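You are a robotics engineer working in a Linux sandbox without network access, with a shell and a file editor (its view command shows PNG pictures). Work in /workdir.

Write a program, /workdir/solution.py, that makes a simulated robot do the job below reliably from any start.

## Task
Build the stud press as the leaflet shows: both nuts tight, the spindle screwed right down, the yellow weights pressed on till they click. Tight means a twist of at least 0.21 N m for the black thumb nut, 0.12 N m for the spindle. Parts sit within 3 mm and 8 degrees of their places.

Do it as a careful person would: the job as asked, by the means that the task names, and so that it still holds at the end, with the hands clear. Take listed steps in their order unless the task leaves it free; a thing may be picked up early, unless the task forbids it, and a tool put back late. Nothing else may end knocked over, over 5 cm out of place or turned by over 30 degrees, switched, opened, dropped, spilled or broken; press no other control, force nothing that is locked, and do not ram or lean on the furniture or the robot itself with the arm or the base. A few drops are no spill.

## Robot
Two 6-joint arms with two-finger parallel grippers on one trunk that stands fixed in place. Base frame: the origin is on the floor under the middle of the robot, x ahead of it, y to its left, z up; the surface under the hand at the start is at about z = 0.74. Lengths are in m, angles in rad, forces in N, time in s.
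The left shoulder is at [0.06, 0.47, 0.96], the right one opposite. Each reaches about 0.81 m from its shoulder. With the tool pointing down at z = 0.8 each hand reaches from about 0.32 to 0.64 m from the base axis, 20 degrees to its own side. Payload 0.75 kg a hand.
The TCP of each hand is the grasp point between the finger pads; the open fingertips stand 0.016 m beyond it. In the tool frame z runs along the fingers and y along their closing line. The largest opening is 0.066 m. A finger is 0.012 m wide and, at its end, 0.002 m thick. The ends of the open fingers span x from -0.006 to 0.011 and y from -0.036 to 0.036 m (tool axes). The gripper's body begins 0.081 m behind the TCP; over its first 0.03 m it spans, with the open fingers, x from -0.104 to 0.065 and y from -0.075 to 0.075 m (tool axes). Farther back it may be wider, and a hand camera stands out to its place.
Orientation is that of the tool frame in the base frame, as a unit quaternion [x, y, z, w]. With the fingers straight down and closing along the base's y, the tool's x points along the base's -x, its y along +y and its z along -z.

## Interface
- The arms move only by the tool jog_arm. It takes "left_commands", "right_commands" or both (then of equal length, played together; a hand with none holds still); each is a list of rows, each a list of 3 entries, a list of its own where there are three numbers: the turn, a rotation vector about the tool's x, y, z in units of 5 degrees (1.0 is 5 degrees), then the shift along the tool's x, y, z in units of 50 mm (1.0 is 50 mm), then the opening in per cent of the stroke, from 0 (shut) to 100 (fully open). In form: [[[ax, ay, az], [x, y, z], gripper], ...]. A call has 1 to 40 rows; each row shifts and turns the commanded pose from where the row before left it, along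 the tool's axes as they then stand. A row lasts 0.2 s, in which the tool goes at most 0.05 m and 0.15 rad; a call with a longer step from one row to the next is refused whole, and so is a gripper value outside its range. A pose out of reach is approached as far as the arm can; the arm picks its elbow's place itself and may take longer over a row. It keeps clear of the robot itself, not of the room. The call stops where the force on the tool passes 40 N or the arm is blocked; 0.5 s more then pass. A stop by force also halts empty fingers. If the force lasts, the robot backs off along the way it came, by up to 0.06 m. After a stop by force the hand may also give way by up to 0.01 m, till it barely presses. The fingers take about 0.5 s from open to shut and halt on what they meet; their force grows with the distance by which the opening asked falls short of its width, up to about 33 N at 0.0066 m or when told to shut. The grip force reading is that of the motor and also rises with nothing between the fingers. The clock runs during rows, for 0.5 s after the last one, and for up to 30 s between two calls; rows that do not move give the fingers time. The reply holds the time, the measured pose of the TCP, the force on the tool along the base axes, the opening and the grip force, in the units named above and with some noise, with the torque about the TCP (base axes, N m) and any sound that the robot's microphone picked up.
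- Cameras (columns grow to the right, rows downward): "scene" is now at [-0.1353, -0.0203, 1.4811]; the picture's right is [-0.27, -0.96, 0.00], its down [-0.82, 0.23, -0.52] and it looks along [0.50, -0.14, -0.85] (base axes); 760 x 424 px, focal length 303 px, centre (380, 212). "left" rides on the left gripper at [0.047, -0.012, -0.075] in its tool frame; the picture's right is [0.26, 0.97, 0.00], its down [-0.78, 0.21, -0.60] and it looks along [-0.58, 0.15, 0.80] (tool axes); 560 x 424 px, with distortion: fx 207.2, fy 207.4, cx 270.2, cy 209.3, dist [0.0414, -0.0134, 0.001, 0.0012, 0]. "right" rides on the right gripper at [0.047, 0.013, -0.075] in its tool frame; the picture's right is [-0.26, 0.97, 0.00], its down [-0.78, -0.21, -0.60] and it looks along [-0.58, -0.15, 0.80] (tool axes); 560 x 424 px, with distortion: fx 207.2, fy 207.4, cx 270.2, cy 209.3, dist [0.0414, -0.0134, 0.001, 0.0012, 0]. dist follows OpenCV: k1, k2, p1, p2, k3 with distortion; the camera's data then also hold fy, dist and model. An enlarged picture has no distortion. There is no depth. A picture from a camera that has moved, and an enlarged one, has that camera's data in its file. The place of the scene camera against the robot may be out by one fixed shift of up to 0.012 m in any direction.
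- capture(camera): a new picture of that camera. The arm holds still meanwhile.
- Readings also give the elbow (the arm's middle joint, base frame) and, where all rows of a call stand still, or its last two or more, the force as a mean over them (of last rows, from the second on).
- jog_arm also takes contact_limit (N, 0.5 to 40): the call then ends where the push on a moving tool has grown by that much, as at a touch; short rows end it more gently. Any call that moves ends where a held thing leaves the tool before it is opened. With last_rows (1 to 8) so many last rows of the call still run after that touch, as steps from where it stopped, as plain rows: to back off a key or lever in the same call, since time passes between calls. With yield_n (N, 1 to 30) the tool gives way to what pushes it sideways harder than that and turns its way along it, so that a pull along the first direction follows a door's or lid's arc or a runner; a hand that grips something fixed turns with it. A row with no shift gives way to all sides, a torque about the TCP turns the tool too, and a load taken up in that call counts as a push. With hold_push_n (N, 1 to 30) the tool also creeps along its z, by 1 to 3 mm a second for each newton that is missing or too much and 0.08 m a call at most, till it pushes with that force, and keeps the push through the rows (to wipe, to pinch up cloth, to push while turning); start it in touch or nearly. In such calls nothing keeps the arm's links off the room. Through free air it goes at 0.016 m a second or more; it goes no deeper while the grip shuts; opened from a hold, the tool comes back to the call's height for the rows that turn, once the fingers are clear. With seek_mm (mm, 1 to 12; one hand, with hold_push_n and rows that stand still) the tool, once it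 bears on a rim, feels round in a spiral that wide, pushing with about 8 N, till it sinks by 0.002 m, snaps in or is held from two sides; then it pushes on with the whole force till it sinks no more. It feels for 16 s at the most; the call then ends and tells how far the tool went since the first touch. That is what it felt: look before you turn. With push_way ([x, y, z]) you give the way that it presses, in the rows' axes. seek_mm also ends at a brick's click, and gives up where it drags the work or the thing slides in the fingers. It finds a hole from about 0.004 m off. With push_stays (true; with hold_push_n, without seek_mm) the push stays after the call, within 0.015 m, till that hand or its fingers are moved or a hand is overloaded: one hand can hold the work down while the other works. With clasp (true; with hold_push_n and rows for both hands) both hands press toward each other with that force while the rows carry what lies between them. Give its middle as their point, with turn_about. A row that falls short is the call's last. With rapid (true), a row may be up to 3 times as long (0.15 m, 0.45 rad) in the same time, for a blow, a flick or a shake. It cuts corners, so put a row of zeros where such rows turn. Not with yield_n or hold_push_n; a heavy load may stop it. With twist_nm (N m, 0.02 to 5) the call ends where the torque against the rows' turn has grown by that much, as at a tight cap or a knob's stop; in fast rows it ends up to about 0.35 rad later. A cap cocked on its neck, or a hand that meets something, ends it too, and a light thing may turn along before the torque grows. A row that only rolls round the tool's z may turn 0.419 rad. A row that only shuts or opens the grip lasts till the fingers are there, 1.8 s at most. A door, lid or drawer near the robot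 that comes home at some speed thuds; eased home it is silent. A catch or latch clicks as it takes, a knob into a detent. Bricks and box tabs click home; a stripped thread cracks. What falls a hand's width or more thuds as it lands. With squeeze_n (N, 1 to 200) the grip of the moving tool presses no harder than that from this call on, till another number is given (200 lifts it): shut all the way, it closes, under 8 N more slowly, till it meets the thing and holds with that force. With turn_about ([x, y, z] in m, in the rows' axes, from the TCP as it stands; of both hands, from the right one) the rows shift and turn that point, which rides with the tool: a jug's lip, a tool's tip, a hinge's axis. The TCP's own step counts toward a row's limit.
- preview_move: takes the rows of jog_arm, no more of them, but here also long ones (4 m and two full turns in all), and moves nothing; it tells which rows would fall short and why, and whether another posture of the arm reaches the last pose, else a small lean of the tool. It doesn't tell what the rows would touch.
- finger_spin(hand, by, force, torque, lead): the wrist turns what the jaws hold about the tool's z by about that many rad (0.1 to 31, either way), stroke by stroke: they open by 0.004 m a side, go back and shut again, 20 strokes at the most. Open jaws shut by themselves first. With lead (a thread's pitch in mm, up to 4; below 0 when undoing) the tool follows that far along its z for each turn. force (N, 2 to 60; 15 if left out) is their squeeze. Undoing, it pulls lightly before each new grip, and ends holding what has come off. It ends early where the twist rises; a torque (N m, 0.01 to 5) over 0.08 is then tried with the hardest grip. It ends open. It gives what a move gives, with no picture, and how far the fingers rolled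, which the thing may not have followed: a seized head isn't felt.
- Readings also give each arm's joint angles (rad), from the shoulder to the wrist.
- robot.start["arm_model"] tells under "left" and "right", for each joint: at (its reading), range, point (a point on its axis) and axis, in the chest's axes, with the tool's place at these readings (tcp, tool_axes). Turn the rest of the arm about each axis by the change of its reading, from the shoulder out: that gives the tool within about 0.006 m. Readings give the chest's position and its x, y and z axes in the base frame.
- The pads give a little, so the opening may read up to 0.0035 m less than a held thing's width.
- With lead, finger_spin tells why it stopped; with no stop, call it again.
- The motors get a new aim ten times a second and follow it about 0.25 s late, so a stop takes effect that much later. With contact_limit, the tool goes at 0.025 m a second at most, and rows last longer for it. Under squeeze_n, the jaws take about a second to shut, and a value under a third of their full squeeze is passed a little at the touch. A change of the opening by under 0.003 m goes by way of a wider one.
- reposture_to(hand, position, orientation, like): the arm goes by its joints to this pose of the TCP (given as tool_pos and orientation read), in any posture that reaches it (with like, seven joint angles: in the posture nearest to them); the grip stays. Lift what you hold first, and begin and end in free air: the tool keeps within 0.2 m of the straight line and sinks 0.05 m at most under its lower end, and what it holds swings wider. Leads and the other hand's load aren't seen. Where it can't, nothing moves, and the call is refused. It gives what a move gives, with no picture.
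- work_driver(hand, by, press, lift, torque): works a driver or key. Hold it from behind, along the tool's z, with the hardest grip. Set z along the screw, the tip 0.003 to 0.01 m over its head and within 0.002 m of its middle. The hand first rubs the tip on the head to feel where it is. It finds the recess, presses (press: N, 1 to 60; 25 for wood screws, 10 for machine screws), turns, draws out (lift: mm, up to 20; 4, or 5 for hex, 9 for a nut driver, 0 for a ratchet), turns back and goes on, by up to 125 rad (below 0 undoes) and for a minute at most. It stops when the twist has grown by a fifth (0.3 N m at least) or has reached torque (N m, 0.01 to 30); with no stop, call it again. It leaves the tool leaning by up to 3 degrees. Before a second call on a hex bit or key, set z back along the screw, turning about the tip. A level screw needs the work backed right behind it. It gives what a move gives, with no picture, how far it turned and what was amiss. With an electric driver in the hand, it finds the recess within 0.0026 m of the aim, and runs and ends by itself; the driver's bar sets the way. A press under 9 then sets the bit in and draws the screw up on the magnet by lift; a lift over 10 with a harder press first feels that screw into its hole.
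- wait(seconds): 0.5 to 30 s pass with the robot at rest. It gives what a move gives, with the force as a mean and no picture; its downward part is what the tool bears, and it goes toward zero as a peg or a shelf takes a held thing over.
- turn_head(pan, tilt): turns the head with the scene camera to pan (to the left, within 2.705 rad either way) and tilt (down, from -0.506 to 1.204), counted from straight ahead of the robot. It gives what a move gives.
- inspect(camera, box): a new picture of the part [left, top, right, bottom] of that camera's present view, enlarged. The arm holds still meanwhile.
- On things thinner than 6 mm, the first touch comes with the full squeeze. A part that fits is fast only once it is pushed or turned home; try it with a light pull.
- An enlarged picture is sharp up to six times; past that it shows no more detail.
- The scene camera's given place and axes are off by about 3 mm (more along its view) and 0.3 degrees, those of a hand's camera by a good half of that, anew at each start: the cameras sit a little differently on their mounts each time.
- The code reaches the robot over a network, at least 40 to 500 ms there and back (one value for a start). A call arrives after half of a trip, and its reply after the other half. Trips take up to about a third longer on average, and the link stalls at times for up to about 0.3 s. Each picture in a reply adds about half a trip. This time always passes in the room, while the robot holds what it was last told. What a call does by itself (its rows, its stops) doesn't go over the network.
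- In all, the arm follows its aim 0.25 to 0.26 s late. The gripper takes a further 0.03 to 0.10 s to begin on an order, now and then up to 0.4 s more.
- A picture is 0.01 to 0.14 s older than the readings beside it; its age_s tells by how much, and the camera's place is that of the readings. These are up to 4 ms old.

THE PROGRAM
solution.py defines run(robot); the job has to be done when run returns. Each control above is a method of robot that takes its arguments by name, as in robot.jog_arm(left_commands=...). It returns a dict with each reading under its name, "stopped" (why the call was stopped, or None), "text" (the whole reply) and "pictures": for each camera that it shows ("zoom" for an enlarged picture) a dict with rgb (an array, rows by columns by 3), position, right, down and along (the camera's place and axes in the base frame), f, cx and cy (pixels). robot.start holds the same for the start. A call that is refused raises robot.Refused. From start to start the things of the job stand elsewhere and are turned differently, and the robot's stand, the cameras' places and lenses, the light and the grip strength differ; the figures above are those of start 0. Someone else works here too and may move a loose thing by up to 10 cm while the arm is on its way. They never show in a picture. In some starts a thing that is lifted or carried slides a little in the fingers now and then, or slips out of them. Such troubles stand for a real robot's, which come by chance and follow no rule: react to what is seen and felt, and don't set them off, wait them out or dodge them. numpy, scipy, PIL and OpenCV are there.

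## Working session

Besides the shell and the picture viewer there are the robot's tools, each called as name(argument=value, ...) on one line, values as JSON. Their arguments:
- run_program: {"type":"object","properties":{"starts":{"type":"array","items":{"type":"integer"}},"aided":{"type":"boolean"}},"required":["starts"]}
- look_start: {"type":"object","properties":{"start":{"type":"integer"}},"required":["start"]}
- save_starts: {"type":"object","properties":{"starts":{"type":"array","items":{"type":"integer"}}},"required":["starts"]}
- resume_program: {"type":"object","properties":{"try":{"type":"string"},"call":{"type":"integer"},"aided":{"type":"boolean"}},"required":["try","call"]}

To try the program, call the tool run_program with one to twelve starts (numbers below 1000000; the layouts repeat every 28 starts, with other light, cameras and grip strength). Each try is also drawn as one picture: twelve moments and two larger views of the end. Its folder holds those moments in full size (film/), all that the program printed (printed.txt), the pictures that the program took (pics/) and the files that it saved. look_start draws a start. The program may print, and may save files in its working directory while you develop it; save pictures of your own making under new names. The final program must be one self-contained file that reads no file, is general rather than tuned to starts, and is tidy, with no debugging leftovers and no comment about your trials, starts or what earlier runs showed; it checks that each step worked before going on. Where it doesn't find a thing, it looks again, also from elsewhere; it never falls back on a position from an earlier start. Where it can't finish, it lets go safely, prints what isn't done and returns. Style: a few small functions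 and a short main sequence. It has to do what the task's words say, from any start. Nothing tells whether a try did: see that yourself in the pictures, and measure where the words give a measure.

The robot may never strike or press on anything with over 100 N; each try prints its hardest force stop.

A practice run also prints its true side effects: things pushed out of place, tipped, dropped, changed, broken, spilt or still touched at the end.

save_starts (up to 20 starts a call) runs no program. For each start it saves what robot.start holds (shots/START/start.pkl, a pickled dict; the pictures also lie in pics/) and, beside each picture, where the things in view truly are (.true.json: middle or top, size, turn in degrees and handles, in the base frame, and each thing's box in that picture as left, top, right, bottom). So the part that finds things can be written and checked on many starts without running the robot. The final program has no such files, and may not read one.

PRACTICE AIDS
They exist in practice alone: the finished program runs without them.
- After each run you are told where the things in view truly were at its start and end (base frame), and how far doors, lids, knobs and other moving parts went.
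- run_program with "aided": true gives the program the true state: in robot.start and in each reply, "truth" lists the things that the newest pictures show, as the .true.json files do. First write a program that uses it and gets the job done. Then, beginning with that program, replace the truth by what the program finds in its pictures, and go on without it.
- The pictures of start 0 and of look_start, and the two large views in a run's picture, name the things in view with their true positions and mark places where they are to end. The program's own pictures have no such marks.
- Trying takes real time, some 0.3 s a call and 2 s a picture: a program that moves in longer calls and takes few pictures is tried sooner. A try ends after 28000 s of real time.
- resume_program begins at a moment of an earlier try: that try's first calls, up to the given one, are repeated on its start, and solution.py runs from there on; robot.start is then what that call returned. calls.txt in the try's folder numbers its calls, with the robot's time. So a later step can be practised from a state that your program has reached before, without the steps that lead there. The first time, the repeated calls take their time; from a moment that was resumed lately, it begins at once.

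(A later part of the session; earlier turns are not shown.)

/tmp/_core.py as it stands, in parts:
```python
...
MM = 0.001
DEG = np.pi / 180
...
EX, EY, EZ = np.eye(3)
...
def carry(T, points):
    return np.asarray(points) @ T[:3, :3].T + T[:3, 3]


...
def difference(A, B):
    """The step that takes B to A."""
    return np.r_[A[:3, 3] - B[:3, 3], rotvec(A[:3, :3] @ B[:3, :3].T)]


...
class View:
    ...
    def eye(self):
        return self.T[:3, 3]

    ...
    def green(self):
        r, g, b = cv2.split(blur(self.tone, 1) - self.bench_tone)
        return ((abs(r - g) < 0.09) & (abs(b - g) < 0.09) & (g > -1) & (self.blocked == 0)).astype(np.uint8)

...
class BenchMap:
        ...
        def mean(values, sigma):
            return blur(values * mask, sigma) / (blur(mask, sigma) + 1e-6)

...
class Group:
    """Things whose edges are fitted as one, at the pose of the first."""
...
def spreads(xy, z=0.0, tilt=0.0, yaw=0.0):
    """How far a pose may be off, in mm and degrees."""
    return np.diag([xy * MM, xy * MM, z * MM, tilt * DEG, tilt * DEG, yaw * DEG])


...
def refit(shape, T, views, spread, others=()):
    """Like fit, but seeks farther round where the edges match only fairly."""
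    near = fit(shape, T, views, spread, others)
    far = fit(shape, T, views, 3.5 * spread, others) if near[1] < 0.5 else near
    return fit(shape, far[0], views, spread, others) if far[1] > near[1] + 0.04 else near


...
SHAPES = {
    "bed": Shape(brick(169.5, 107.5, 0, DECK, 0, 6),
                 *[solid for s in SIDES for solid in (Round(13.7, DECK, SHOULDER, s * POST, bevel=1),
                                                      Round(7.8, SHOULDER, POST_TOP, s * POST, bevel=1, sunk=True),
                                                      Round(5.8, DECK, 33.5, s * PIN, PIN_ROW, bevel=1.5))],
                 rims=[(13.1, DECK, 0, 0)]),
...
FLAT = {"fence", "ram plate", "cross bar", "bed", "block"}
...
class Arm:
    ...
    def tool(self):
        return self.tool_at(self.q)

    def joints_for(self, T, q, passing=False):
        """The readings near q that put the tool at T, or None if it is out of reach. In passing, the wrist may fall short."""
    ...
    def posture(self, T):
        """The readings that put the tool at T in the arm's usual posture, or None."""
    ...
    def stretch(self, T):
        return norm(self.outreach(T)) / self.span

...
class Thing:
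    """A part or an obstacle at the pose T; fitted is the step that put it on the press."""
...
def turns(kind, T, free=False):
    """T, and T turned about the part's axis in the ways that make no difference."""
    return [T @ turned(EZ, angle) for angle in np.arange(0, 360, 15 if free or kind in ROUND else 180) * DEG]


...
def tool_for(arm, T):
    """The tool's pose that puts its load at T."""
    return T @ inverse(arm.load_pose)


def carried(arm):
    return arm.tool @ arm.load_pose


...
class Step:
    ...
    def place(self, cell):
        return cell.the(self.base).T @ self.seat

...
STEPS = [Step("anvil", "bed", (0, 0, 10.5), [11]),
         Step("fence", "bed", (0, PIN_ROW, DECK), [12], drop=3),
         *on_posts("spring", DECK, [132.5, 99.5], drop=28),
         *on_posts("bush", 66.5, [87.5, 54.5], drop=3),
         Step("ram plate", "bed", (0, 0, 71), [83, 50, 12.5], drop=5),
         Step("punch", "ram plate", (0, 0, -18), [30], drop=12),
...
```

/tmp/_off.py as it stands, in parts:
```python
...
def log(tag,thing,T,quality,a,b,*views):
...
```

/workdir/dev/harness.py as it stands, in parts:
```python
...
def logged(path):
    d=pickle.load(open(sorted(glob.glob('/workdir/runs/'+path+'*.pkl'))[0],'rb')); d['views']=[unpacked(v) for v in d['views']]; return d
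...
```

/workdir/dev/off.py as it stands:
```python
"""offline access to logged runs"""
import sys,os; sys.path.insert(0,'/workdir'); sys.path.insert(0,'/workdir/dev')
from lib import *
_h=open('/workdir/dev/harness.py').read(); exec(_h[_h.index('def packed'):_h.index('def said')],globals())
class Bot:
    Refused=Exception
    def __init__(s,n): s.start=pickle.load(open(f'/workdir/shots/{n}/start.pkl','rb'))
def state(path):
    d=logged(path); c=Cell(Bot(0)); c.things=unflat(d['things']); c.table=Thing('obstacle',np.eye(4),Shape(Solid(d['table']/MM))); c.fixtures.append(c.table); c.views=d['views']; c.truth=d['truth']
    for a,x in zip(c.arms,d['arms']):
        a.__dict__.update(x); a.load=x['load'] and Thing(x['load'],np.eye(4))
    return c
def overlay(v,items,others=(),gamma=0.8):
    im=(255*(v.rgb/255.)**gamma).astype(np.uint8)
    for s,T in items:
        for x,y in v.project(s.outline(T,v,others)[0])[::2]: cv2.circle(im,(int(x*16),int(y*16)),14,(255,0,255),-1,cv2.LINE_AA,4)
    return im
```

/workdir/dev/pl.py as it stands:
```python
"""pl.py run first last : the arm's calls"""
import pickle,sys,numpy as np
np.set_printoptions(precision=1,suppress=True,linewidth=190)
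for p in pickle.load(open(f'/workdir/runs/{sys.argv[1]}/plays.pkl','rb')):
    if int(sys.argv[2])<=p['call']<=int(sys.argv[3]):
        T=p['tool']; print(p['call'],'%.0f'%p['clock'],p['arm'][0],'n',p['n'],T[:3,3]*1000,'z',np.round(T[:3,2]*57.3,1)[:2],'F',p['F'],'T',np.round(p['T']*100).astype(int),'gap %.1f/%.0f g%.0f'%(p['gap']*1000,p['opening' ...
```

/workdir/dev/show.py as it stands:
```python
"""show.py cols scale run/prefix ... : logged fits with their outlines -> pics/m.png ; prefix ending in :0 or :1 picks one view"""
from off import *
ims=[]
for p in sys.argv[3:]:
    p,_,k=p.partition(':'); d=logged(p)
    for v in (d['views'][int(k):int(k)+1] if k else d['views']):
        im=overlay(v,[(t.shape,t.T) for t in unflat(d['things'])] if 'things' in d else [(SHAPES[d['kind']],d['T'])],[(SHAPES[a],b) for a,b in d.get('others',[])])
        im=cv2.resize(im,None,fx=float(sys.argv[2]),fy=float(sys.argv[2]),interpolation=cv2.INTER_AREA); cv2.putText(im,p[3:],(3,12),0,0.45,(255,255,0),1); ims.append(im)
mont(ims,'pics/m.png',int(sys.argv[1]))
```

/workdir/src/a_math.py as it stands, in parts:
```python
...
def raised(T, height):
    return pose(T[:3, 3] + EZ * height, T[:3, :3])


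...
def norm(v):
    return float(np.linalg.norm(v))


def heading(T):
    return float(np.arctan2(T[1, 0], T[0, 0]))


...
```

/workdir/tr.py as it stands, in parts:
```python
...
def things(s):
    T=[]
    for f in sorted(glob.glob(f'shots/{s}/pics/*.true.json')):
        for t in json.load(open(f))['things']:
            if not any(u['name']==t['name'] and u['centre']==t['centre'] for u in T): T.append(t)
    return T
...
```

View /workdir/pics/m.png

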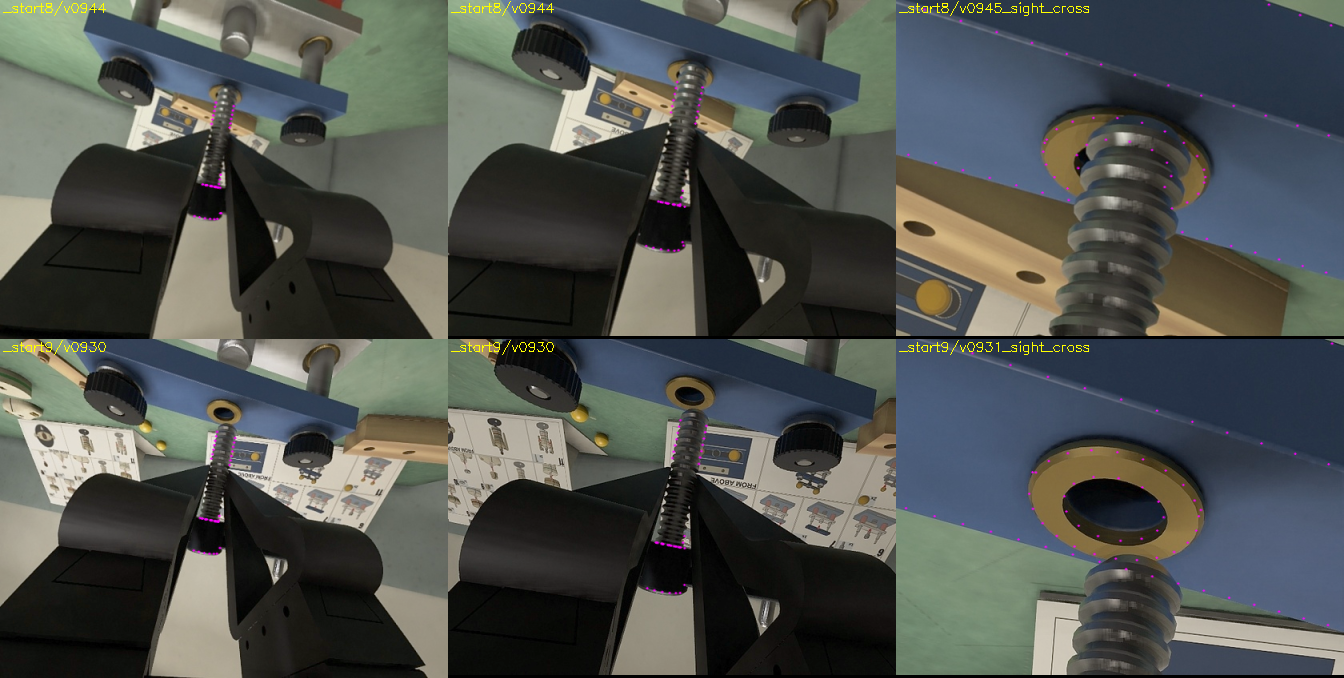

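```bash
cd /workdir; cat > dev/t_sight.py <<'E'
from off import *
import re
for s in sys.argv[1:]:
    step=-1; last=None
    for l in open(f'/workdir/runs/{s}/log.txt'):
        m=re.search(r'> do_step step(\d+)',l)
        if m: step=int(m[1])
        if 'sight bed' in l and (step!=last or step==13):
            if step==13 and last==13 and np.random.rand()<0.7: continue
            last=step; call=int(l[1:5]); d=logged(f'{s}/v{call:04d}_sight_bed')
            bed=Thing('bed',d['T']); things=[bed]
            for st in STEPS[:step]:
                if st.kind in FLAT: things.append(Thing(st.kind,bed.T@st.seat))
            hid=[(SHAPES[a],b) for a,b in d['others']]
            T0,q0=refit(Group(things),bed.T,d['views'],spreads(1.5,0,0,1),hid)
            T,q=refit(Group(things),bed.T,d['views'],spreads(1.5,2,0.5,1),hid)
            st=STEPS[step]; p=(st.seat if st.base=='bed' else [x for x in STEPS if x.kind==st.base][0].seat@st.seat)[:3,3]+EZ*st.gates[0]
            v=d['views'][0]
            print(s[4:],call,st.kind[:6].ljust(6),'look %.0f'%(np.arccos(-v.T[2,2])/DEG),'green %.2f'%v.green.mean(),'q %.2f %.2f'%(q0,q),'at gate',(carry(T,p)-carry(T0,p))/MM,'tilt',difference(T,T0)[3:]/DEG)
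E
./py dev/t_sight.py 030_start8 030_start9 030_start6 2>&1 | tail -70
```

```text
start8 132 anvil  look 66 green 0.15 q 0.31 0.43 at gate [-0.8  -0.54  1.03] tilt [ 0.14 -0.15 -0.67]
start8 174 fence  look 36 green 0.25 q 0.58 0.63 at gate [ 0.07  0.12 -0.51] tilt [0.02 0.34 0.08]
start8 209 spring look 66 green 0.27 q 0.61 0.64 at gate [-0.05  0.05 -1.38] tilt [-0.17 -0.42 -0.16]
start8 267 spring look 66 green 0.30 q 0.41 0.47 at gate [ 0.2  -0.03 -0.2 ] tilt [-0.07  0.21 -0.37]
start8 319 bush   look 28 green 0.17 q 0.52 0.56 at gate [-0.27  0.04 -1.62] tilt [-0.16 -0.23  0.11]
start8 358 bush   look 52 green 0.34 q 0.46 0.51 at gate [ 0.04  0.05 -0.11] tilt [-0.14 -0.05  0.07]
start8 393 ram pl look 36 green 0.15 q 0.56 0.57 at gate [-0.13 -0.05 -0.14] tilt [ 0.05 -0.03 -0.06]
start8 449 punch  look 38 green 0.26 q 0.48 0.53 at gate [ 0.08 -0.07 -0.49] tilt [-0.18  0.16  0.08]
start8 476 cross  look 36 green 0.16 q 0.61 0.62 at gate [-0.16 -0.07 -0.56] tilt [ 0.01 -0.04 -0.01]
start8 513 washer look 44 green 0.21 q 0.42 0.48 at gate [-0.19 -0.3   0.79] tilt [0.05 0.3  0.08]
start8 546 washer look 36 green 0.26 q 0.43 0.58 at gate [ 0.37 -0.1  -0.37] tilt [0.14 0.6  0.04]
start8 574 nut    look 44 green 0.21 q 0.47 0.51 at gate [-0.24 -0.31  0.99] tilt [0.11 0.2  0.16]
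start8 733 nut    look 38 green 0.31 q 0.53 0.56 at gate [ 0.03 -0.08  0.16] tilt [0.35 0.24 0.11]
start8 926 spindl look 87 green 0.13 q 0.28 0.36 at gate [-2.06 -1.87  2.13] tilt [ 0.38 -0.52 -0.07]
start8 930 spindl look 83 green 0.15 q 0.33 0.42 at gate [-1.89 -1.66  2.01] tilt [ 0.04 -0.04  0.06]
start8 945 spindl look 83 green 0.16 q 0.34 0.45 at gate [-1.57 -0.78  1.75] tilt [0.07 0.38 0.68]
start8 990 spindl look 84 green 0.15 q 0.35 0.44 at gate [-1.55 -0.83  1.41] tilt [ 0.48 -0.43  0.53]
start8 1022 spindl look 83 green 0.16 q 0.32 0.42 at gate [-1.9  -1.6   2.01] tilt [ 0.42 -0.24  0.52]
start9 220 anvil  look 37 green 0.14 q 0.59 0.65 at gate [-0.12 -0.06  0.49] tilt [0.01 0.03 0.21]
start9 252 fence  look 36 green 0.23 q 0.54 0.57 at gate [ 0.16 -0.17  0.25] tilt [-0.04  0.05 -0.19]
start9 280 spring look 64 green 0.30 q 0.59 0.65 at gate [ 0.08  0.05 -0.25] tilt [-0.1  -0.17 -0.22]
start9 334 spring look 66 green 0.30 q 0.51 0.54 at gate [-1.75  0.46  0.03] tilt [-0.19 -0.54 -0.46]
start9 373 bush   look 49 green 0.22 q 0.54 0.54 at gate [-0.07  0.04  0.19] tilt [-0.17  0.03 -0.11]
start9 414 bush   look 28 green 0.23 q 0.57 0.61 at gate [ 0.18 -0.15 -0.72] tilt [0.03 0.1  0.07]
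start9 450 ram pl look 30 green 0.20 q 0.42 0.48 at gate [-0.36 -0.32 -0.24] tilt [ 0.79 -0.57 -0.25]
start9 491 punch  look 36 green 0.25 q 0.30 0.48 at gate [-0.33  0.75  2.91] tilt [0.04 0.65 0.13]
start9 521 cross  look 36 green 0.21 q 0.42 0.67 at gate [ 1.79 -1.15  1.06] tilt [ 0.1   0.83 -0.06]
start9 550 washer look 51 green 0.20 q 0.39 0.43 at gate [-0.46 -1.03  1.93] tilt [ 0.29  0.09 -0.41]
start9 577 washer look 35 green 0.24 q 0.40 0.53 at gate [0.01 0.09 0.49] tilt [ 0.16  0.41 -0.06]
start9 608 nut    look 51 green 0.20 q 0.45 0.49 at gate [-0.27 -0.61  1.94] tilt [ 0.01  0.01 -0.31]
start9 741 nut    look 38 green 0.15 q 0.45 0.52 at gate [0.15 0.07 0.42] tilt [0.15 0.48 0.03]
start9 931 spindl look 87 green 0.11 q 0.40 0.45 at gate [-2.29  0.58  1.91] tilt [ 0.03 -0.32 -0.15]
start9 960 spindl look 85 green 0.12 q 0.44 0.49 at gate [-1.34  0.53  1.19] tilt [ 0.03 -0.57  0.32]
start9 970 spindl look 85 green 0.12 q 0.43 0.48 at gate [-1.7   0.58  1.51] tilt [ 0.1  -0.48  0.15]
start9 974 spindl look 85 green 0.13 q 0.44 0.49 at gate [-2.46  0.73  1.5 ] tilt [ 0.09 -0.16 -0.23]
start9 990 spindl look 85 green 0.13 q 0.42 0.50 at gate [-1.17  0.21  0.79] tilt [0.33 0.29 0.04]
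start9 1000 spindl look 85 green 0.13 q 0.44 0.48 at gate [-1.37  0.4   1.26] tilt [ 0.18 -0.65  0.4 ]
start9 1009 spindl look 85 green 0.12 q 0.41 0.48 at gate [-2.13  0.56  1.06] tilt [ 0.11 -0.53  0.17]
start9 1024 spindl look 85 green 0.12 q 0.39 0.48 at gate [-2.11  0.29  0.99] tilt [ 0.18 -0.6   0.21]
start9 1028 spindl look 85 green 0.13 q 0.41 0.48 at gate [-2.57  0.62  1.5 ] tilt [ 0.14 -0.47  0.15]
start9 1071 spindl look 85 green 0.12 q 0.39 0.50 at gate [-3.19  0.94  1.86] tilt [-0.09 -0.44 -0.15]
start9 1111 spindl look 87 green 0.12 q 0.37 0.43 at gate [-2.28 -0.    2.26] tilt [ 0.19 -0.25  0.48]
start6 278 anvil  look 38 green 0.30 q 0.49 0.49 at gate [-0.1   0.03  0.39] tilt [-0.05 -0.01 -0.17]
start6 471 fence  look 44 green 0.31 q 0.43 0.44 at gate [-0.02 -0.03 -0.08] tilt [-0.01 -0.   -0.04]
start6 503 spring look 66 green 0.26 q 0.48 0.55 at gate [-1.23  0.07  0.67] tilt [-0.11 -0.23  0.2 ]
start6 541 spring look 67 green 0.28 q 0.52 0.54 at gate [-0.39  0.16  0.69] tilt [-0.05  0.05 -0.17]
start6 595 bush   look 51 green 0.31 q 0.49 0.51 at gate [-1.67 -0.57  0.65] tilt [-0.18 -0.42  0.83]
start6 656 bush   look 68 green 0.28 q 0.46 0.49 at gate [ 0.19  0.01 -0.18] tilt [ 0.08 -0.14  0.15]
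start6 757 ram pl look 36 green 0.19 q 0.50 0.50 at gate [ 0.01  0.01 -0.12] tilt [-0.02  0.02  0.03]
start6 800 punch  look 35 green 0.34 q 0.34 0.40 at gate [-0.17  0.64 -0.24] tilt [-0.45  0.04 -0.08]
start6 875 cross  look 36 green 0.23 q 0.39 0.49 at gate [ 0.22 -0.63 -1.13] tilt [-0.27 -0.42  0.29]
start6 915 washer look 50 green 0.27 q 0.45 0.47 at gate [-0.22 -0.13  0.38] tilt [ 0.04 -0.07  0.09]
start6 948 washer look 36 green 0.34 q 0.45 0.53 at gate [ 0.21  0.23 -0.  ] tilt [-0.32  0.4   0.11]
start6 978 nut    look 52 green 0.27 q 0.46 0.47 at gate [-0.53 -0.35  0.64] tilt [0.1  0.   0.27]
start6 1105 nut    look 37 green 0.33 q 0.48 0.51 at gate [0.15 0.15 0.14] tilt [ 0.14  0.48 -0.07]
start6 1241 spindl look 89 green 0.10 q 0.39 0.42 at gate [-2.12 -0.97  1.05] tilt [ 0.02 -0.27 -0.31]
start6 1255 spindl look 83 green 0.15 q 0.37 0.40 at gate [-2.24 -1.35  1.2 ] tilt [ 0.25 -0.48  0.17]
start6 1266 spindl look 83 green 0.15 q 0.36 0.38 at gate [-1.6  -0.55  1.  ] tilt [-0.03 -0.13  0.41]
```

```bash
cd /workdir; sed -n '340,350p' runs/030_start8/log.txt | cut -c1-170;  sed -n '96,103p;116,121p;410,419p' runs/030_start6/log.txt | cut -c1-170; sed -n '362,377p' runs/030_start9/log.txt | cut -c1-170; cat > /tmp/a.py <<'E'
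from off import *
np.set_printoptions(precision=2,suppress=True,linewidth=190)
for p,k in (('030_start8/s1057',0),('030_start8/s1073',0),('030_start6/s0363',1),('030_start6/s0411',1),('030_start6/s1304',0),('030_start9/s1115',0)):
    c=state(p); a=c.arms[k]; print(p,a.q,'stretch %.3f'%a.stretch(a.tool),a.tool[:3,3],a.tool[:3,2],'rest',a.joints_for(a.tool,a.q) is not None)
print(a.limits.T)
E
./py /tmp/a.py
```

```text
[1056   1390]     check_load spindle [324.4  -1.1 885.4] lean 0.4 d [-0. -0. -0.] [-0. -0.  0.] q 0.62
[1057   1390]     sight bed [327.8  -6.5 740. ] lean 0.0 d [ 3.9 -2.4  0. ] [ 0.   0.  -3.3] q 0.29
[1057   1390]     sight cross bar [330.6  -4.3 861. ] lean 0.0 d [1.2 1.2 0. ] [ 0.   0.  -0.7] q 0.14
[1057   1390] TROUBLE do_step Trouble("the spindle doesn't go on")
[1057   1390] > clear_hands
[1058   1392] > set_down L
[1060   1392]     check_load spindle [324.6  -1.5 885.7] lean 0.5 d [-0. -0. -0.] [-0.  0.  0.] q 0.61
[1063   1400]     check_load spindle [316.  228.1 781.3] lean 89.1 d [-0.1  0.   0.7] [ 0.1  0.2 -0.1] q 0.51
[1072   1408]     measure spindle [301.6 233.1 747.7] lean 99.6 d [-9.9  3.6 -3.1] [6.8 7.3 1.4] q 0.36
[1073   1410] TROUBLE park Trouble('the left arm finds no way there')
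[1073   1410] > survey
[ 357    486]     measure anvil [346.7   5.3 750.4] lean 0.2 d [ 0.6  0.2 -0.1] [ 0.1  0.2 -0. ] q 0.57
[ 357    486] DONE step0:anvil cpu 110 real 549
[ 357    486] > do_step step1:fence
[ 357    486] > shift [fence@[660, -86, 740]] [[L hold0~0w18 0.386] [L hold-7~0w18 0.4774] [R hold7~0w18 0.6383]]
[ 357    486] > pick R fence@[660, -86, 740] hold-45~7w18
[ 361    501]     measure fence [659.4 -85.6 740. ] lean 0.0 d [-0.2  0.3  0. ] [ 0.   0.  -0.3] q 0.52
[ 363    503] TROUBLE pick Trouble("the right hand can't reach there")
[ 363    503] > clear_hands
[ 408    551]     measure weight [ 479.7 -359.6  740. ] lean 0.0 d [ 0.8 -0.   0. ] [0. 0. 0.] q 0.44
[ 408    551] > shift [fence@[659, -86, 740]] [[L hold0~0w18 0.386] [L hold-7~0w18 0.4774] [R hold7~0w18 0.637]]
[ 408    551] > pick R fence@[659, -86, 740] hold-45~7w18
[ 411    557]     measure fence [658.9 -85.9 740. ] lean 0.0 d [-0.5 -0.3  0. ] [0.  0.  0.2] q 0.56
[ 411    557] TROUBLE pick Trouble("the right hand can't reach there")
[ 411    557] > clear_hands
[1288   1662]   bed bed@[346, 1, 740] -71 lacks [] clutter 7
[1288   1662] > do_step step13:spindle
[1288   1662] > pick L spindle@[310, 115, 746]/87 hold-52~0w12
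[1291   1687]     measure spindle [307.  115.6 746.8] lean 87.8 d [-2.6  0.6  0.4] [-0.2  0.7 -1.1] q 0.45
[1294   1689]     measure spindle [306.7 115.9 746.9] lean 87.9 d [-0.2  0.3  0.2] [-0.2 -0.   0.1] q 0.36
[1299   1692]     measure spindle [306.6 115.6 746.9] lean 87.8 d [-0.1 -0.3  0. ] [ 0.2 -0.1 -0.5] q 0.36
[1303   1700]     check_load spindle [342.8  -0.7 885.5] lean 3.9 d [-0.9 -0.3  0. ] [-0.8  2.4  0. ] q 0.40
[1304   1700]     sight bed [349.9   5.4 740. ] lean 0.0 d [4.2 4.8 0. ] [0.  0.  3.2] q 0.25
[1304   1700]     sight cross bar [348.2   6.8 861. ] lean 0.0 d [-2.1  0.6  0. ] [ 0.   0.  -0.1] q 0.26
[1304   1700] TROUBLE peck Trouble("the left hand can't reach there")
[1099   1690]     measure spindle [281.1 177.  747.8] lean 87.8 d [ 0.9  0.4 -3. ] [-1.  -3.5 -0.7] q 0.47
[1106   1696]     measure spindle [282.  177.3 747.8] lean 87.9 d [0.9 0.4 0. ] [ 0.   0.1 -1.1] q 0.48
[1110   1705]     check_load spindle [327.    6.8 885.1] lean 2.0 d [ 7.3 -2.1  0.7] [-1.3 -2.6  0. ] q 0.64
[1111   1705]     sight bed [324.7   4.1 740. ] lean 0.0 d [1.1 0.1 0. ] [0.  0.  0.5] q 0.31
[1111   1705]     sight cross bar [316.5   6.4 861. ] lean 0.0 d [-4.7  0.6  0. ] [ 0.   0.  -0.8] q 0.28
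[1114   1709]     check_load spindle [324.8   2.8 885.5] lean 0.3 d [ 0.1 -0.   0. ] [-0.1  0.   0. ] q 0.62
[1115   1709]     sight bed [322.1   4.9 740. ] lean 0.0 d [-2.6  0.8  0. ] [ 0.   0.  -0.2] q 0.28
[1115   1709]     sight cross bar [313.3   7.6 861. ] lean 0.0 d [-1.2  0.5  0. ] [ 0.   0.  -0.1] q 0.49
[1115   1709] TROUBLE peck Trouble("the left hand can't reach there")
[1115   1709] > clear_hands
[1116   1712] > set_down L
[1118   1712]     check_load spindle [325.1   2.4 886.1] lean 0.4 d [ 0. -0. -0.] [-0.1  0.   0. ] q 0.62
[1121   1720]     check_load spindle [313.8 227.1 781.6] lean 89.5 d [-0.2  0.   0.7] [0.  0.1 0. ] q 0.61
[1129   1729]     measure spindle [312.6 225.7 750.8] lean 90.0 d [0. 0. 0.] [0. 0. 0.] q 0.00
[1129   1729] TROUBLE set_down Trouble("the spindle isn't where it was")
[1131   1737] > survey
030_start8/s1057 [ 1.37  0.72  1.15 -0.9   1.45  1.87] stretch 0.886 [ 0.31 -0.01  0.93] [ 0.71  0.2  -0.67] rest True
030_start8/s1073 [0.69 0.98 1.02 0.04 1.9  0.19] stretch 0.915 [0.38 0.19 0.8 ] [-0.57  0.35 -0.75] rest True
030_start6/s0363 [ 0.38  0.98  1.13  0.95  0.58 -1.29] stretch 0.892 [ 0.64 -0.15  0.79] [ 0.4   0.61 -0.68] rest True
030_start6/s0411 [ 0.4   0.97  1.13  0.84  0.57 -1.19] stretch 0.892 [ 0.64 -0.15  0.79] [ 0.39  0.58 -0.71] rest True
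030_start6/s1304 [ 1.35  0.77  1.08 -0.95  1.5   1.84] stretch 0.905 [ 0.34 -0.    0.93] [ 0.73  0.26 -0.63] rest True
030_start9/s1115 [ 1.32  0.39  1.73 -1.1   0.75  1.65] stretch 0.720 [0.31 0.01 0.93] [ 0.7  -0.27 -0.66] rest True
[[-3.05 -1.82  0.03 -3.05 -1.83 -3.05]
 [ 3.05  1.22  3.11  3.05  2.2   3.05]]
```

```bash
cd /workdir; cat > /tmp/a.py <<'E'
from off import *
np.set_printoptions(precision=2,suppress=True,linewidth=190)
for p,k in (('030_start6/s1304',0),('030_start9/s1115',0)):
    c=state(p); a=c.arms[k]; T=carried(a); place=STEPS[13].place(c)
    print(p,a.q,heading(T)/DEG,heading(place)/DEG, 'fix',difference(a.fix,np.eye(4))*1000)
    for turn in turns('spindle',np.eye(4),True):
        G=tool_for(a,raised(place@turn,0.036))
        if norm(difference(G,a.tool)[3:])<0.4: print(heading(turn)/DEG,difference(G,a.tool),a.joints_for(G,a.q),a.posture(G))
E
./py /tmp/a.py; python3 dev/pl.py 030_start9 1107 1116 | cut -c1-150; python3 dev/pl.py 030_start6 1300 1305 | cut -c1-150; sed -n '1,111p' src/a_math.py | grep -n "def " 
```

```text
030_start6/s1304 [ 1.35  0.77  1.08 -0.95  1.5   1.84] -71.23746218706746 -77.64869592357294 fix [-4.52 -2.66  0.57 -1.72  3.54  4.05]
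0.0 [ 0.01  0.01 -0.01  0.04 -0.12  0.05] None None
14.999999999999998 [ 0.01  0.01 -0.01  0.04 -0.12  0.31] None None
-14.999999999999995 [ 0.01  0.01 -0.01  0.03 -0.12 -0.22] None None
030_start9/s1115 [ 1.32  0.39  1.73 -1.1   0.75  1.65] -110.69665212404131 -109.66866716727908 fix [ 2.03  4.23 -1.97  3.27 -3.22 -0.24]
0.0 [ 0.    0.   -0.    0.01 -0.01 -0.  ] None None
14.999999999999998 [ 0.   -0.   -0.    0.01 -0.01  0.26] None None
-14.999999999999995 [ 0.    0.   -0.    0.01 -0.01 -0.26] None None
1107 1699 l n 4 [321.  178.9 801.5] z [-33.9   1.8] F [ 3.5 -1.8 -3.9] T [-5 -4 -2] gap 10.8/0 g33  
1108 1705 l n 25 [313.2  11.1 926.2] z [ 41.8 -15.3] F [ 0.  -0.7 -0.3] T [5 4 4] gap 10.8/0 g33  
1112 1709 l n 4 [310.4   7.7 928.2] z [ 40.3 -15.4] F [-0.7  3.6 -1.5] T [-2 -2  4] gap 10.8/0 g33  
1116 1712 l n 1 [310.8   6.9 927.8] z [ 40.4 -15.3] F [-0.6  2.8 -2.1] T [0 0 3] gap 10.8/0 g33  
1300 1694 l n 4 [325.4 152.1 799. ] z [-21.6 -26.1] F [ 2.7 -1.9 -4.9] T [-3 -3  2] gap 10.5/0 g33  
1301 1700 l n 27 [336.2  -1.9 926.7] z [42.2 14.6] F [ 0.1  0.6 -0.5] T [5 3 2] gap 10.5/0 g33  
29:def rot(vector):
33:def rotvec(R):
41:def pose(position=(0, 0, 0), R=None):
49:def turned(axis, angle):
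53:def upright(x, y, z=BENCH, yaw=0.0):
57:def inverse(T):
61:def carry(T, points):
65:def nudged(T, step):
70:def difference(A, B):
75:def raised(T, height):
79:def unit(v):
83:def norm(v):
87:def heading(T):
91:def lean(T):
95:def wrapped(angle, period=2 * np.pi):
99:def square_axes(columns):
104:def from_quaternion(q):
109:def pointing_down(position, yaw=0.0, tilt=(0, 0)):
```

```bash
cd /workdir; cat > /tmp/a.py <<'E'
from off import *
for p in ('030_start6/s1304','030_start9/s1115','030_start8/s1057','030_start11/s1246','030_start13/s1127','030_start6/s0812'):
    c=state(p); print(p,[(t.kind[:3],'%.0e'%abs(t.T[:3,:3]@t.T[:3,:3].T-np.eye(3)).max()) for t in c.things if t.kind in('bed','cross bar','spindle')])
E
./py /tmp/a.py; sed -n '1,70p' src/a_math.py; grep -n "" runs/030_start13/log.txt | sed -n '122,137p;360,376p' | cut -c1-170; sed -n '186,192p;243,249p' runs/030_start6/log.txt | cut -c1-170
```

```text
030_start6/s1304 [('bed', '4e-01'), ('cro', '9e-01')]
030_start9/s1115 [('bed', '2e-01'), ('cro', '1e+00')]
030_start8/s1057 [('bed', '4e-01'), ('cro', '6e-01')]
030_start11/s1246 [('bed', '7e-06'), ('cro', '7e-06'), ('spi', '7e-05')]
030_start13/s1127 [('bed', '4e-04'), ('cro', '1e-03'), ('spi', '4e-15')]
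030_start6/s0812 [('cro', '2e-16'), ('spi', '2e-16'), ('bed', '3e-06')]
"""Builds the stud press of the leaflet with both arms.

The grain of the bench, mapped once by the scene camera, is the reference by which the hand
cameras find where the hands truly are. Parts are found by colour, measured by fitting their
edges, and looked at again before each grip, in the fingers, and after each fitting.
"""
import itertools
from functools import cached_property, lru_cache

import cv2
import numpy as np
from scipy.optimize import least_squares
from scipy.spatial import ConvexHull
from scipy.stats import qmc

cv2.setNumThreads(1)
MM = 0.001
DEG = np.pi / 180
BENCH = 0.74
EX, EY, EZ = np.eye(3)


class Trouble(Exception):
    """A step did not work."""


# ---------------------------------------------------------------- poses (4 x 4 matrices)

def rot(vector):
    return cv2.Rodrigues(np.asarray(vector, float))[0]


def rotvec(R):
    skew = np.array([R[2, 1] - R[1, 2], R[0, 2] - R[2, 0], R[1, 0] - R[0, 1]]) / 2
    sine, cosine = np.linalg.norm(skew), (np.trace(R) - 1) / 2
    if cosine < -0.9:
        return cv2.Rodrigues(np.ascontiguousarray(R))[0].ravel()
    return skew * (np.arctan2(sine, cosine) / sine if sine > 1e-9 else 1)


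def pose(position=(0, 0, 0), R=None):
    T = np.eye(4)
    T[:3, 3] = position
    if R is not None:
        T[:3, :3] = R
    return T


def turned(axis, angle):
    return pose(R=rot(np.asarray(axis) * angle))


def upright(x, y, z=BENCH, yaw=0.0):
    return pose((x, y, z), rot(EZ * yaw))


def inverse(T):
    return pose(-T[:3, :3].T @ T[:3, 3], T[:3, :3].T)


def carry(T, points):
    return np.asarray(points) @ T[:3, :3].T + T[:3, 3]


def nudged(T, step):
    """T shifted by step[:3] and turned by step[3:] about its own origin, in base axes."""
    return pose(T[:3, 3] + step[:3], rot(step[3:]) @ T[:3, :3])


def difference(A, B):
122:[ 439    666]    peck 83.0 True [-0.7 -0.7 77.6] [0.4 0.8 0. ] F [-1.1  1.  -1.2] T [ 20. -70.  10.] gap 38.0 
123:[ 444    671]    peck 50.0 True [ 1.2 -0.9 45.4] [ 0.3 -0.   0. ] F [-0.7  1.2  0. ] T [70. 20.  0.] gap 38.0 
124:[ 456    684]    peck 12.5 True [-0.3  0.2  7.4] [ 0.4  0.2 -0.1] F [-1.2  1.6 -1. ] T [ 60.   0. -20.] gap 38.0 
125:[ 457    686]    home 0.0 [ 0.4 -0.5  0.3] [-0.  -0.1 -0.1] F [0.2 1.4 6.9] T [180.  90.  70.] gap 38.0  False
126:[ 462    690]     measure ram plate [324.4   3.3 811. ] lean 0.3 d [-0.6  0.4  0. ] [-0.  -0.3 -0.2] q 0.69
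127:[ 462    690] DONE step6:ram plate cpu 122 real 707
128:[ 462    690] > do_step step7:punch
129:[ 462    690] > pick L punch@[449, 233, 750]/89 hold-52~0w22
130:[ 466    714]     measure punch [449.8 232.1 748.2] lean 89.8 d [ 0.7 -0.9 -1.7] [ 0.  -0.7 -0.7] q 0.40
131:[ 470    718]     measure punch [449.1 232.2 748.5] lean 89.7 d [-0.7  0.1  0.3] [-0.   0.1  0.1] q 0.42
132:[ 477    724]     measure punch [449.4 232.7 748.6] lean 89.6 d [0.3 0.5 0.1] [-0.   0.1 -0. ] q 0.39
133:[ 482    738]     check_load punch [322.5   6.8 826.4] lean 6.9 d [-2.7  0.3 -1. ] [0.7 6.2 0. ] q 0.46
134:[ 483    738]     sight bed [325.1   3.4 740. ] lean 0.0 d [0.1 0.5 0. ] [ 0.   0.  -0.2] q 0.29
135:[ 483    738]     sight ram plate [324.5   3.9 811. ] lean 0.0 d [-0.   0.1  0. ] [0. 0. 0.] q 0.32
136:[ 483    738] TROUBLE do_step Trouble('the punch sits badly in the fingers')
137:[ 483    738] > clear_hands
360:[1086   1709]     check_load spindle [325.3   1.9 888.1] lean 0.6 d [-0.1 -0.4 -0.6] [-0.4 -0.  -0.1] q 0.47
361:[1087   1709]     sight bed [325.1   3.3 740. ] lean 0.0 d [ 0.4 -0.3  0. ] [0.  0.  0.4] q 0.49
362:[1087   1709]     sight cross bar [326.    2.5 861. ] lean 0.0 d [-0.1 -0.1  0. ] [ 0.   0.  -0.5] q 0.70
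363:[1094   1718]    peck 32.0 True [-1.2  1.6 28.3] [ 0.6  0.9 -0.3] F [-1.   3.1  1.9] T [180. -20.  50.] gap 21.5 
364:[1095   1720]    home 28.0 [-0.5  0.7 28.2] [-0.2  0.1  0.3] F [ 2.2 -4.6  1.4] T [ 80. 310. -40.] gap 21.5  False
365:[1100   1724]     measure spindle [325.9   2.6 873.1] lean 0.0 d [-0.2  0.1  0.1] [-0.   0.   0.5] q 0.48
366:[1100   1724] > screw_down spindle@[326, 3, 873]
367:[1103   1733]     measure spindle [325.2   2.6 873. ] lean 0.0 d [-0.7  0.  -0. ] [ 0.   0.  -0.3] q 0.47
368:[1103   1733]    height 28.0 yaw -0
369:[1110   1744]    stroke 0.1 {'hold_push_n': 3} False rolled 3.13 grip 22 F [ 0.6  0.  11.7] T [200.  60. 110.] gap 21.2 
370:[1112   1744]     measure spindle [325.8   2.4 868.9] lean 0.0 d [ 0.6 -0.2 -0.6] [0.  0.  0.8] q 0.47
371:[1112   1744]    height 23.9 yaw 1
372:[1125   1768]    stroke 0.1 {} False rolled 3.13 grip 22 F [-3.   6.1 20.4] T [ 340. -240.   80.] gap 21.0 
373:[1127   1768]     measure spindle [326.2   1.7 866.7] lean 0.0 d [ 0.5 -0.8  0.9] [ 0.   0.  -0.4] q 0.24
374:[1127   1768] TROUBLE height_of Trouble("the spindle isn't where it was")
375:[1127   1768] GAVE UP
[ 618    816] DONE step4:bush cpu 175 real 891
[ 618    816] > do_step step5:bush
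[ 618    816] > pick R bush@[595, -49, 740] hold-30~0w20
[ 621    831]     measure bush [594.7 -48.2 740. ] lean 0.0 d [-0.3  0.5  0. ] [0. 0. 0.] q 0.44
[ 624    833]     measure bush [595.2 -47.6 740. ] lean 0.0 d [0.5 0.6 0. ] [0. 0. 0.] q 0.44
[ 627    836] TROUBLE pick Trouble('the fingers missed the bush')
[ 627    836] > clear_hands
[ 800   1024]     sight bed [346.1   4.9 740. ] lean 0.0 d [0.2 0.3 0. ] [0.  0.  0.3] q 0.50
[ 800   1024]     sight ram plate [347.6   4.4 811. ] lean 0.0 d [ 0.1 -0.   0. ] [ 0.   0.  -0.2] q 0.43
[ 806   1030]    peck 30.0 True [-0.5  0.6 24.4] [0.6 0.2 0.3] F [-0.9  2.7 -0.1] T [ 50.  40. -60.] gap 21.0 
[ 807   1032]    home 0.0 [ 0.3 -0.3 -0.9] [ 0.3 -0.   0.1] F [-0.9 -0.1  8. ] T [ 50. -10.  50.] gap 21.0  False
[ 812   1036]     measure punch [347.7   4.1 787.3] lean 2.1 d [ 0.1 -0.3 -5.7] [1.1 1.8 0. ] q 0.49
[ 812   1036] TROUBLE do_step Trouble("the punch doesn't sit right")
[ 812   1036] > clear_hands
```

```bash
cd /workdir; python3 dev/pl.py 030_start13 1101 1127 | cut -c1-170;  python3 dev/pl.py 030_start6 622 628 | cut -c1-150; ./py dev/show.py 4 0.6 030_start13/v0470:1 030_start13/v0477:1 030_start13/v0482:1 030_start13/v1127:0 030_start6/v0624:0 030_start6/v0624:1 030_start6/v0812:1 030_start13/v1112:0
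```

```text
1101 1733 l n 34 [327.4   2.6 967.3] z [ 0.1 -0. ] F [ 4.5 -7.1  1.7] T [ 6  2 -2] gap 34.4/34 g0  
1104 1735 l n 1 [325.9   3.2 967. ] z [ 0.4 -0.2] F [ 4.7 -6.8  1.2] T [2 4 0] gap 34.4/34 g0  
1105 1736 l n 3 [324.9   2.2 949.8] z [-0.  -0.1] F [-0.1 -0.9  2.1] T [4 4 4] gap 34.4/34 g0  
1106 1738 l n 1 [325.5   2.4 948.3] z [ 0.1 -0.3] F [ 2.8 -4.   7.3] T [14 13  4] gap 21.2/0 g22  
1107 1738 l n 1 [325.5   2.4 948.3] z [ 0.1 -0.3] F [ 2.5 -2.9  7.7] T [10 11  8] gap 21.2/0 g22  
1108 1742 l n 11 [325.2   3.5 944.9] z [ 0. -0.] F [ 0.6  0.  11.7] T [20  6 11] gap 21.2/0 g22 {'twist_nm': 0.1, 'hold_push_n': 3} 
1109 1743 l n 1 [325.6   3.1 939.1] z [ 0.1 -0.3] F [-0.7  0.7  0.2] T [1 1 5] gap 34.4/34 g0  
1110 1744 l n 3 [324.8   4.  950.3] z [-0.1  0.1] F [-1.3  2.3 -1.7] T [-4 -4  3] gap 34.4/34 g0  
1113 1748 l n 8 [328.    2.9 954.5] z [-0.  -0.2] F [-0.2  0.2  0.2] T [-6  2 -4] gap 34.7/34 g0  
1114 1749 l n 1 [325.2   1.3 955.5] z [-0.7 -0.6] F [ 0.   0.2 -1.5] T [-2 -2 -4] gap 34.2/34 g0  
1115 1750 l n 1 [325.6   0.9 963. ] z [-0.2 -1.3] F [ 1.8 -4.   0.7] T [-1  2  1] gap 34.2/34 g0  
1116 1751 l n 3 [327.4   0.5 959. ] z [ 0.5 -1.4] F [ 0.9  0.7 15.3] T [ -8  34 -10] gap 34.5/34 g0  
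1117 1752 l n 1 [327.1   0.6 959.1] z [ 0.3 -1.3] F [-0.3  4.3 14.5] T [-20  23  -6] gap 34.0/34 g0  
1118 1753 l n 1 [327.3   0.5 959. ] z [ 0.3 -1.2] F [-1.4  3.2 16.8] T [-22  30   8] gap 34.0/34 g0  
1119 1754 l n 1 [327.1   0.5 959. ] z [ 0.1 -1. ] F [-1.   3.7 18.1] T [-27  26   4] gap 33.8/34 g0  
1120 1755 l n 1 [327.2   0.5 958.9] z [ 0.1 -0.9] F [-0.2  1.5 20.7] T [-34  32   7] gap 33.8/34 g0  
1121 1761 l n 1 [325.8   0.  959.1] z [-0.1 -0.9] F [ 0.6  2.9 21.5] T [-34  42  -5] gap 24.1/0 g22  
1122 1762 l n 1 [325.8   0.  959.1] z [-0.1 -0.9] F [ 0.   1.7 21.4] T [-31  34  -6] gap 24.1/0 g22  
1123 1765 l n 11 [326.6   4.4 956. ] z [-0.4  0.5] F [-3.   6.1 20.4] T [ 34 -24   8] gap 21.0/0 g22 {'twist_nm': 0.1} 
1124 1766 l n 1 [321.4   2.3 955.7] z [-0.7  0.5] F [-3.6  5.2 21.8] T [ 31 -21   7] gap 34.7/34 g0  
1125 1768 l n 3 [320.    4.8 956.3] z [-1.7  3. ] F [-2.1  5.8 -0.9] T [-8 -6 -3] gap 35.4/34 g1  
622 833 r n 5 [591.7 -50.4 765.9] z [24.7 14.4] F [-6.  -4.1  1.2] T [ 0 -4 -2] gap 32.8/33 g0  
625 834 r n 1 [592.  -50.  763.2] z [24.8 14.5] F [-4.4 -3.5  1.6] T [-2  5 -5] gap 32.8/33 g0  
626 835 r n 1 [592.2 -49.6 763.4] z [24.8 14.6] F [-2.4 -2.   1.4] T [-6  3 -4] gap 24.7/0 g33  
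627 836 r n 2 [592.3 -49.6 763.4] z [24.9 14.6] F [-3.  -2.5  1.3] T [-5  3 -5] gap 24.7/0 g33  
628 837 l n 1 [ 236.1  470.3 1101.5] z [ 1.2 -0. ] F [-0.4 -0.7  0.1] T [ 3  0 -5] gap 34.0/34 g0  
```

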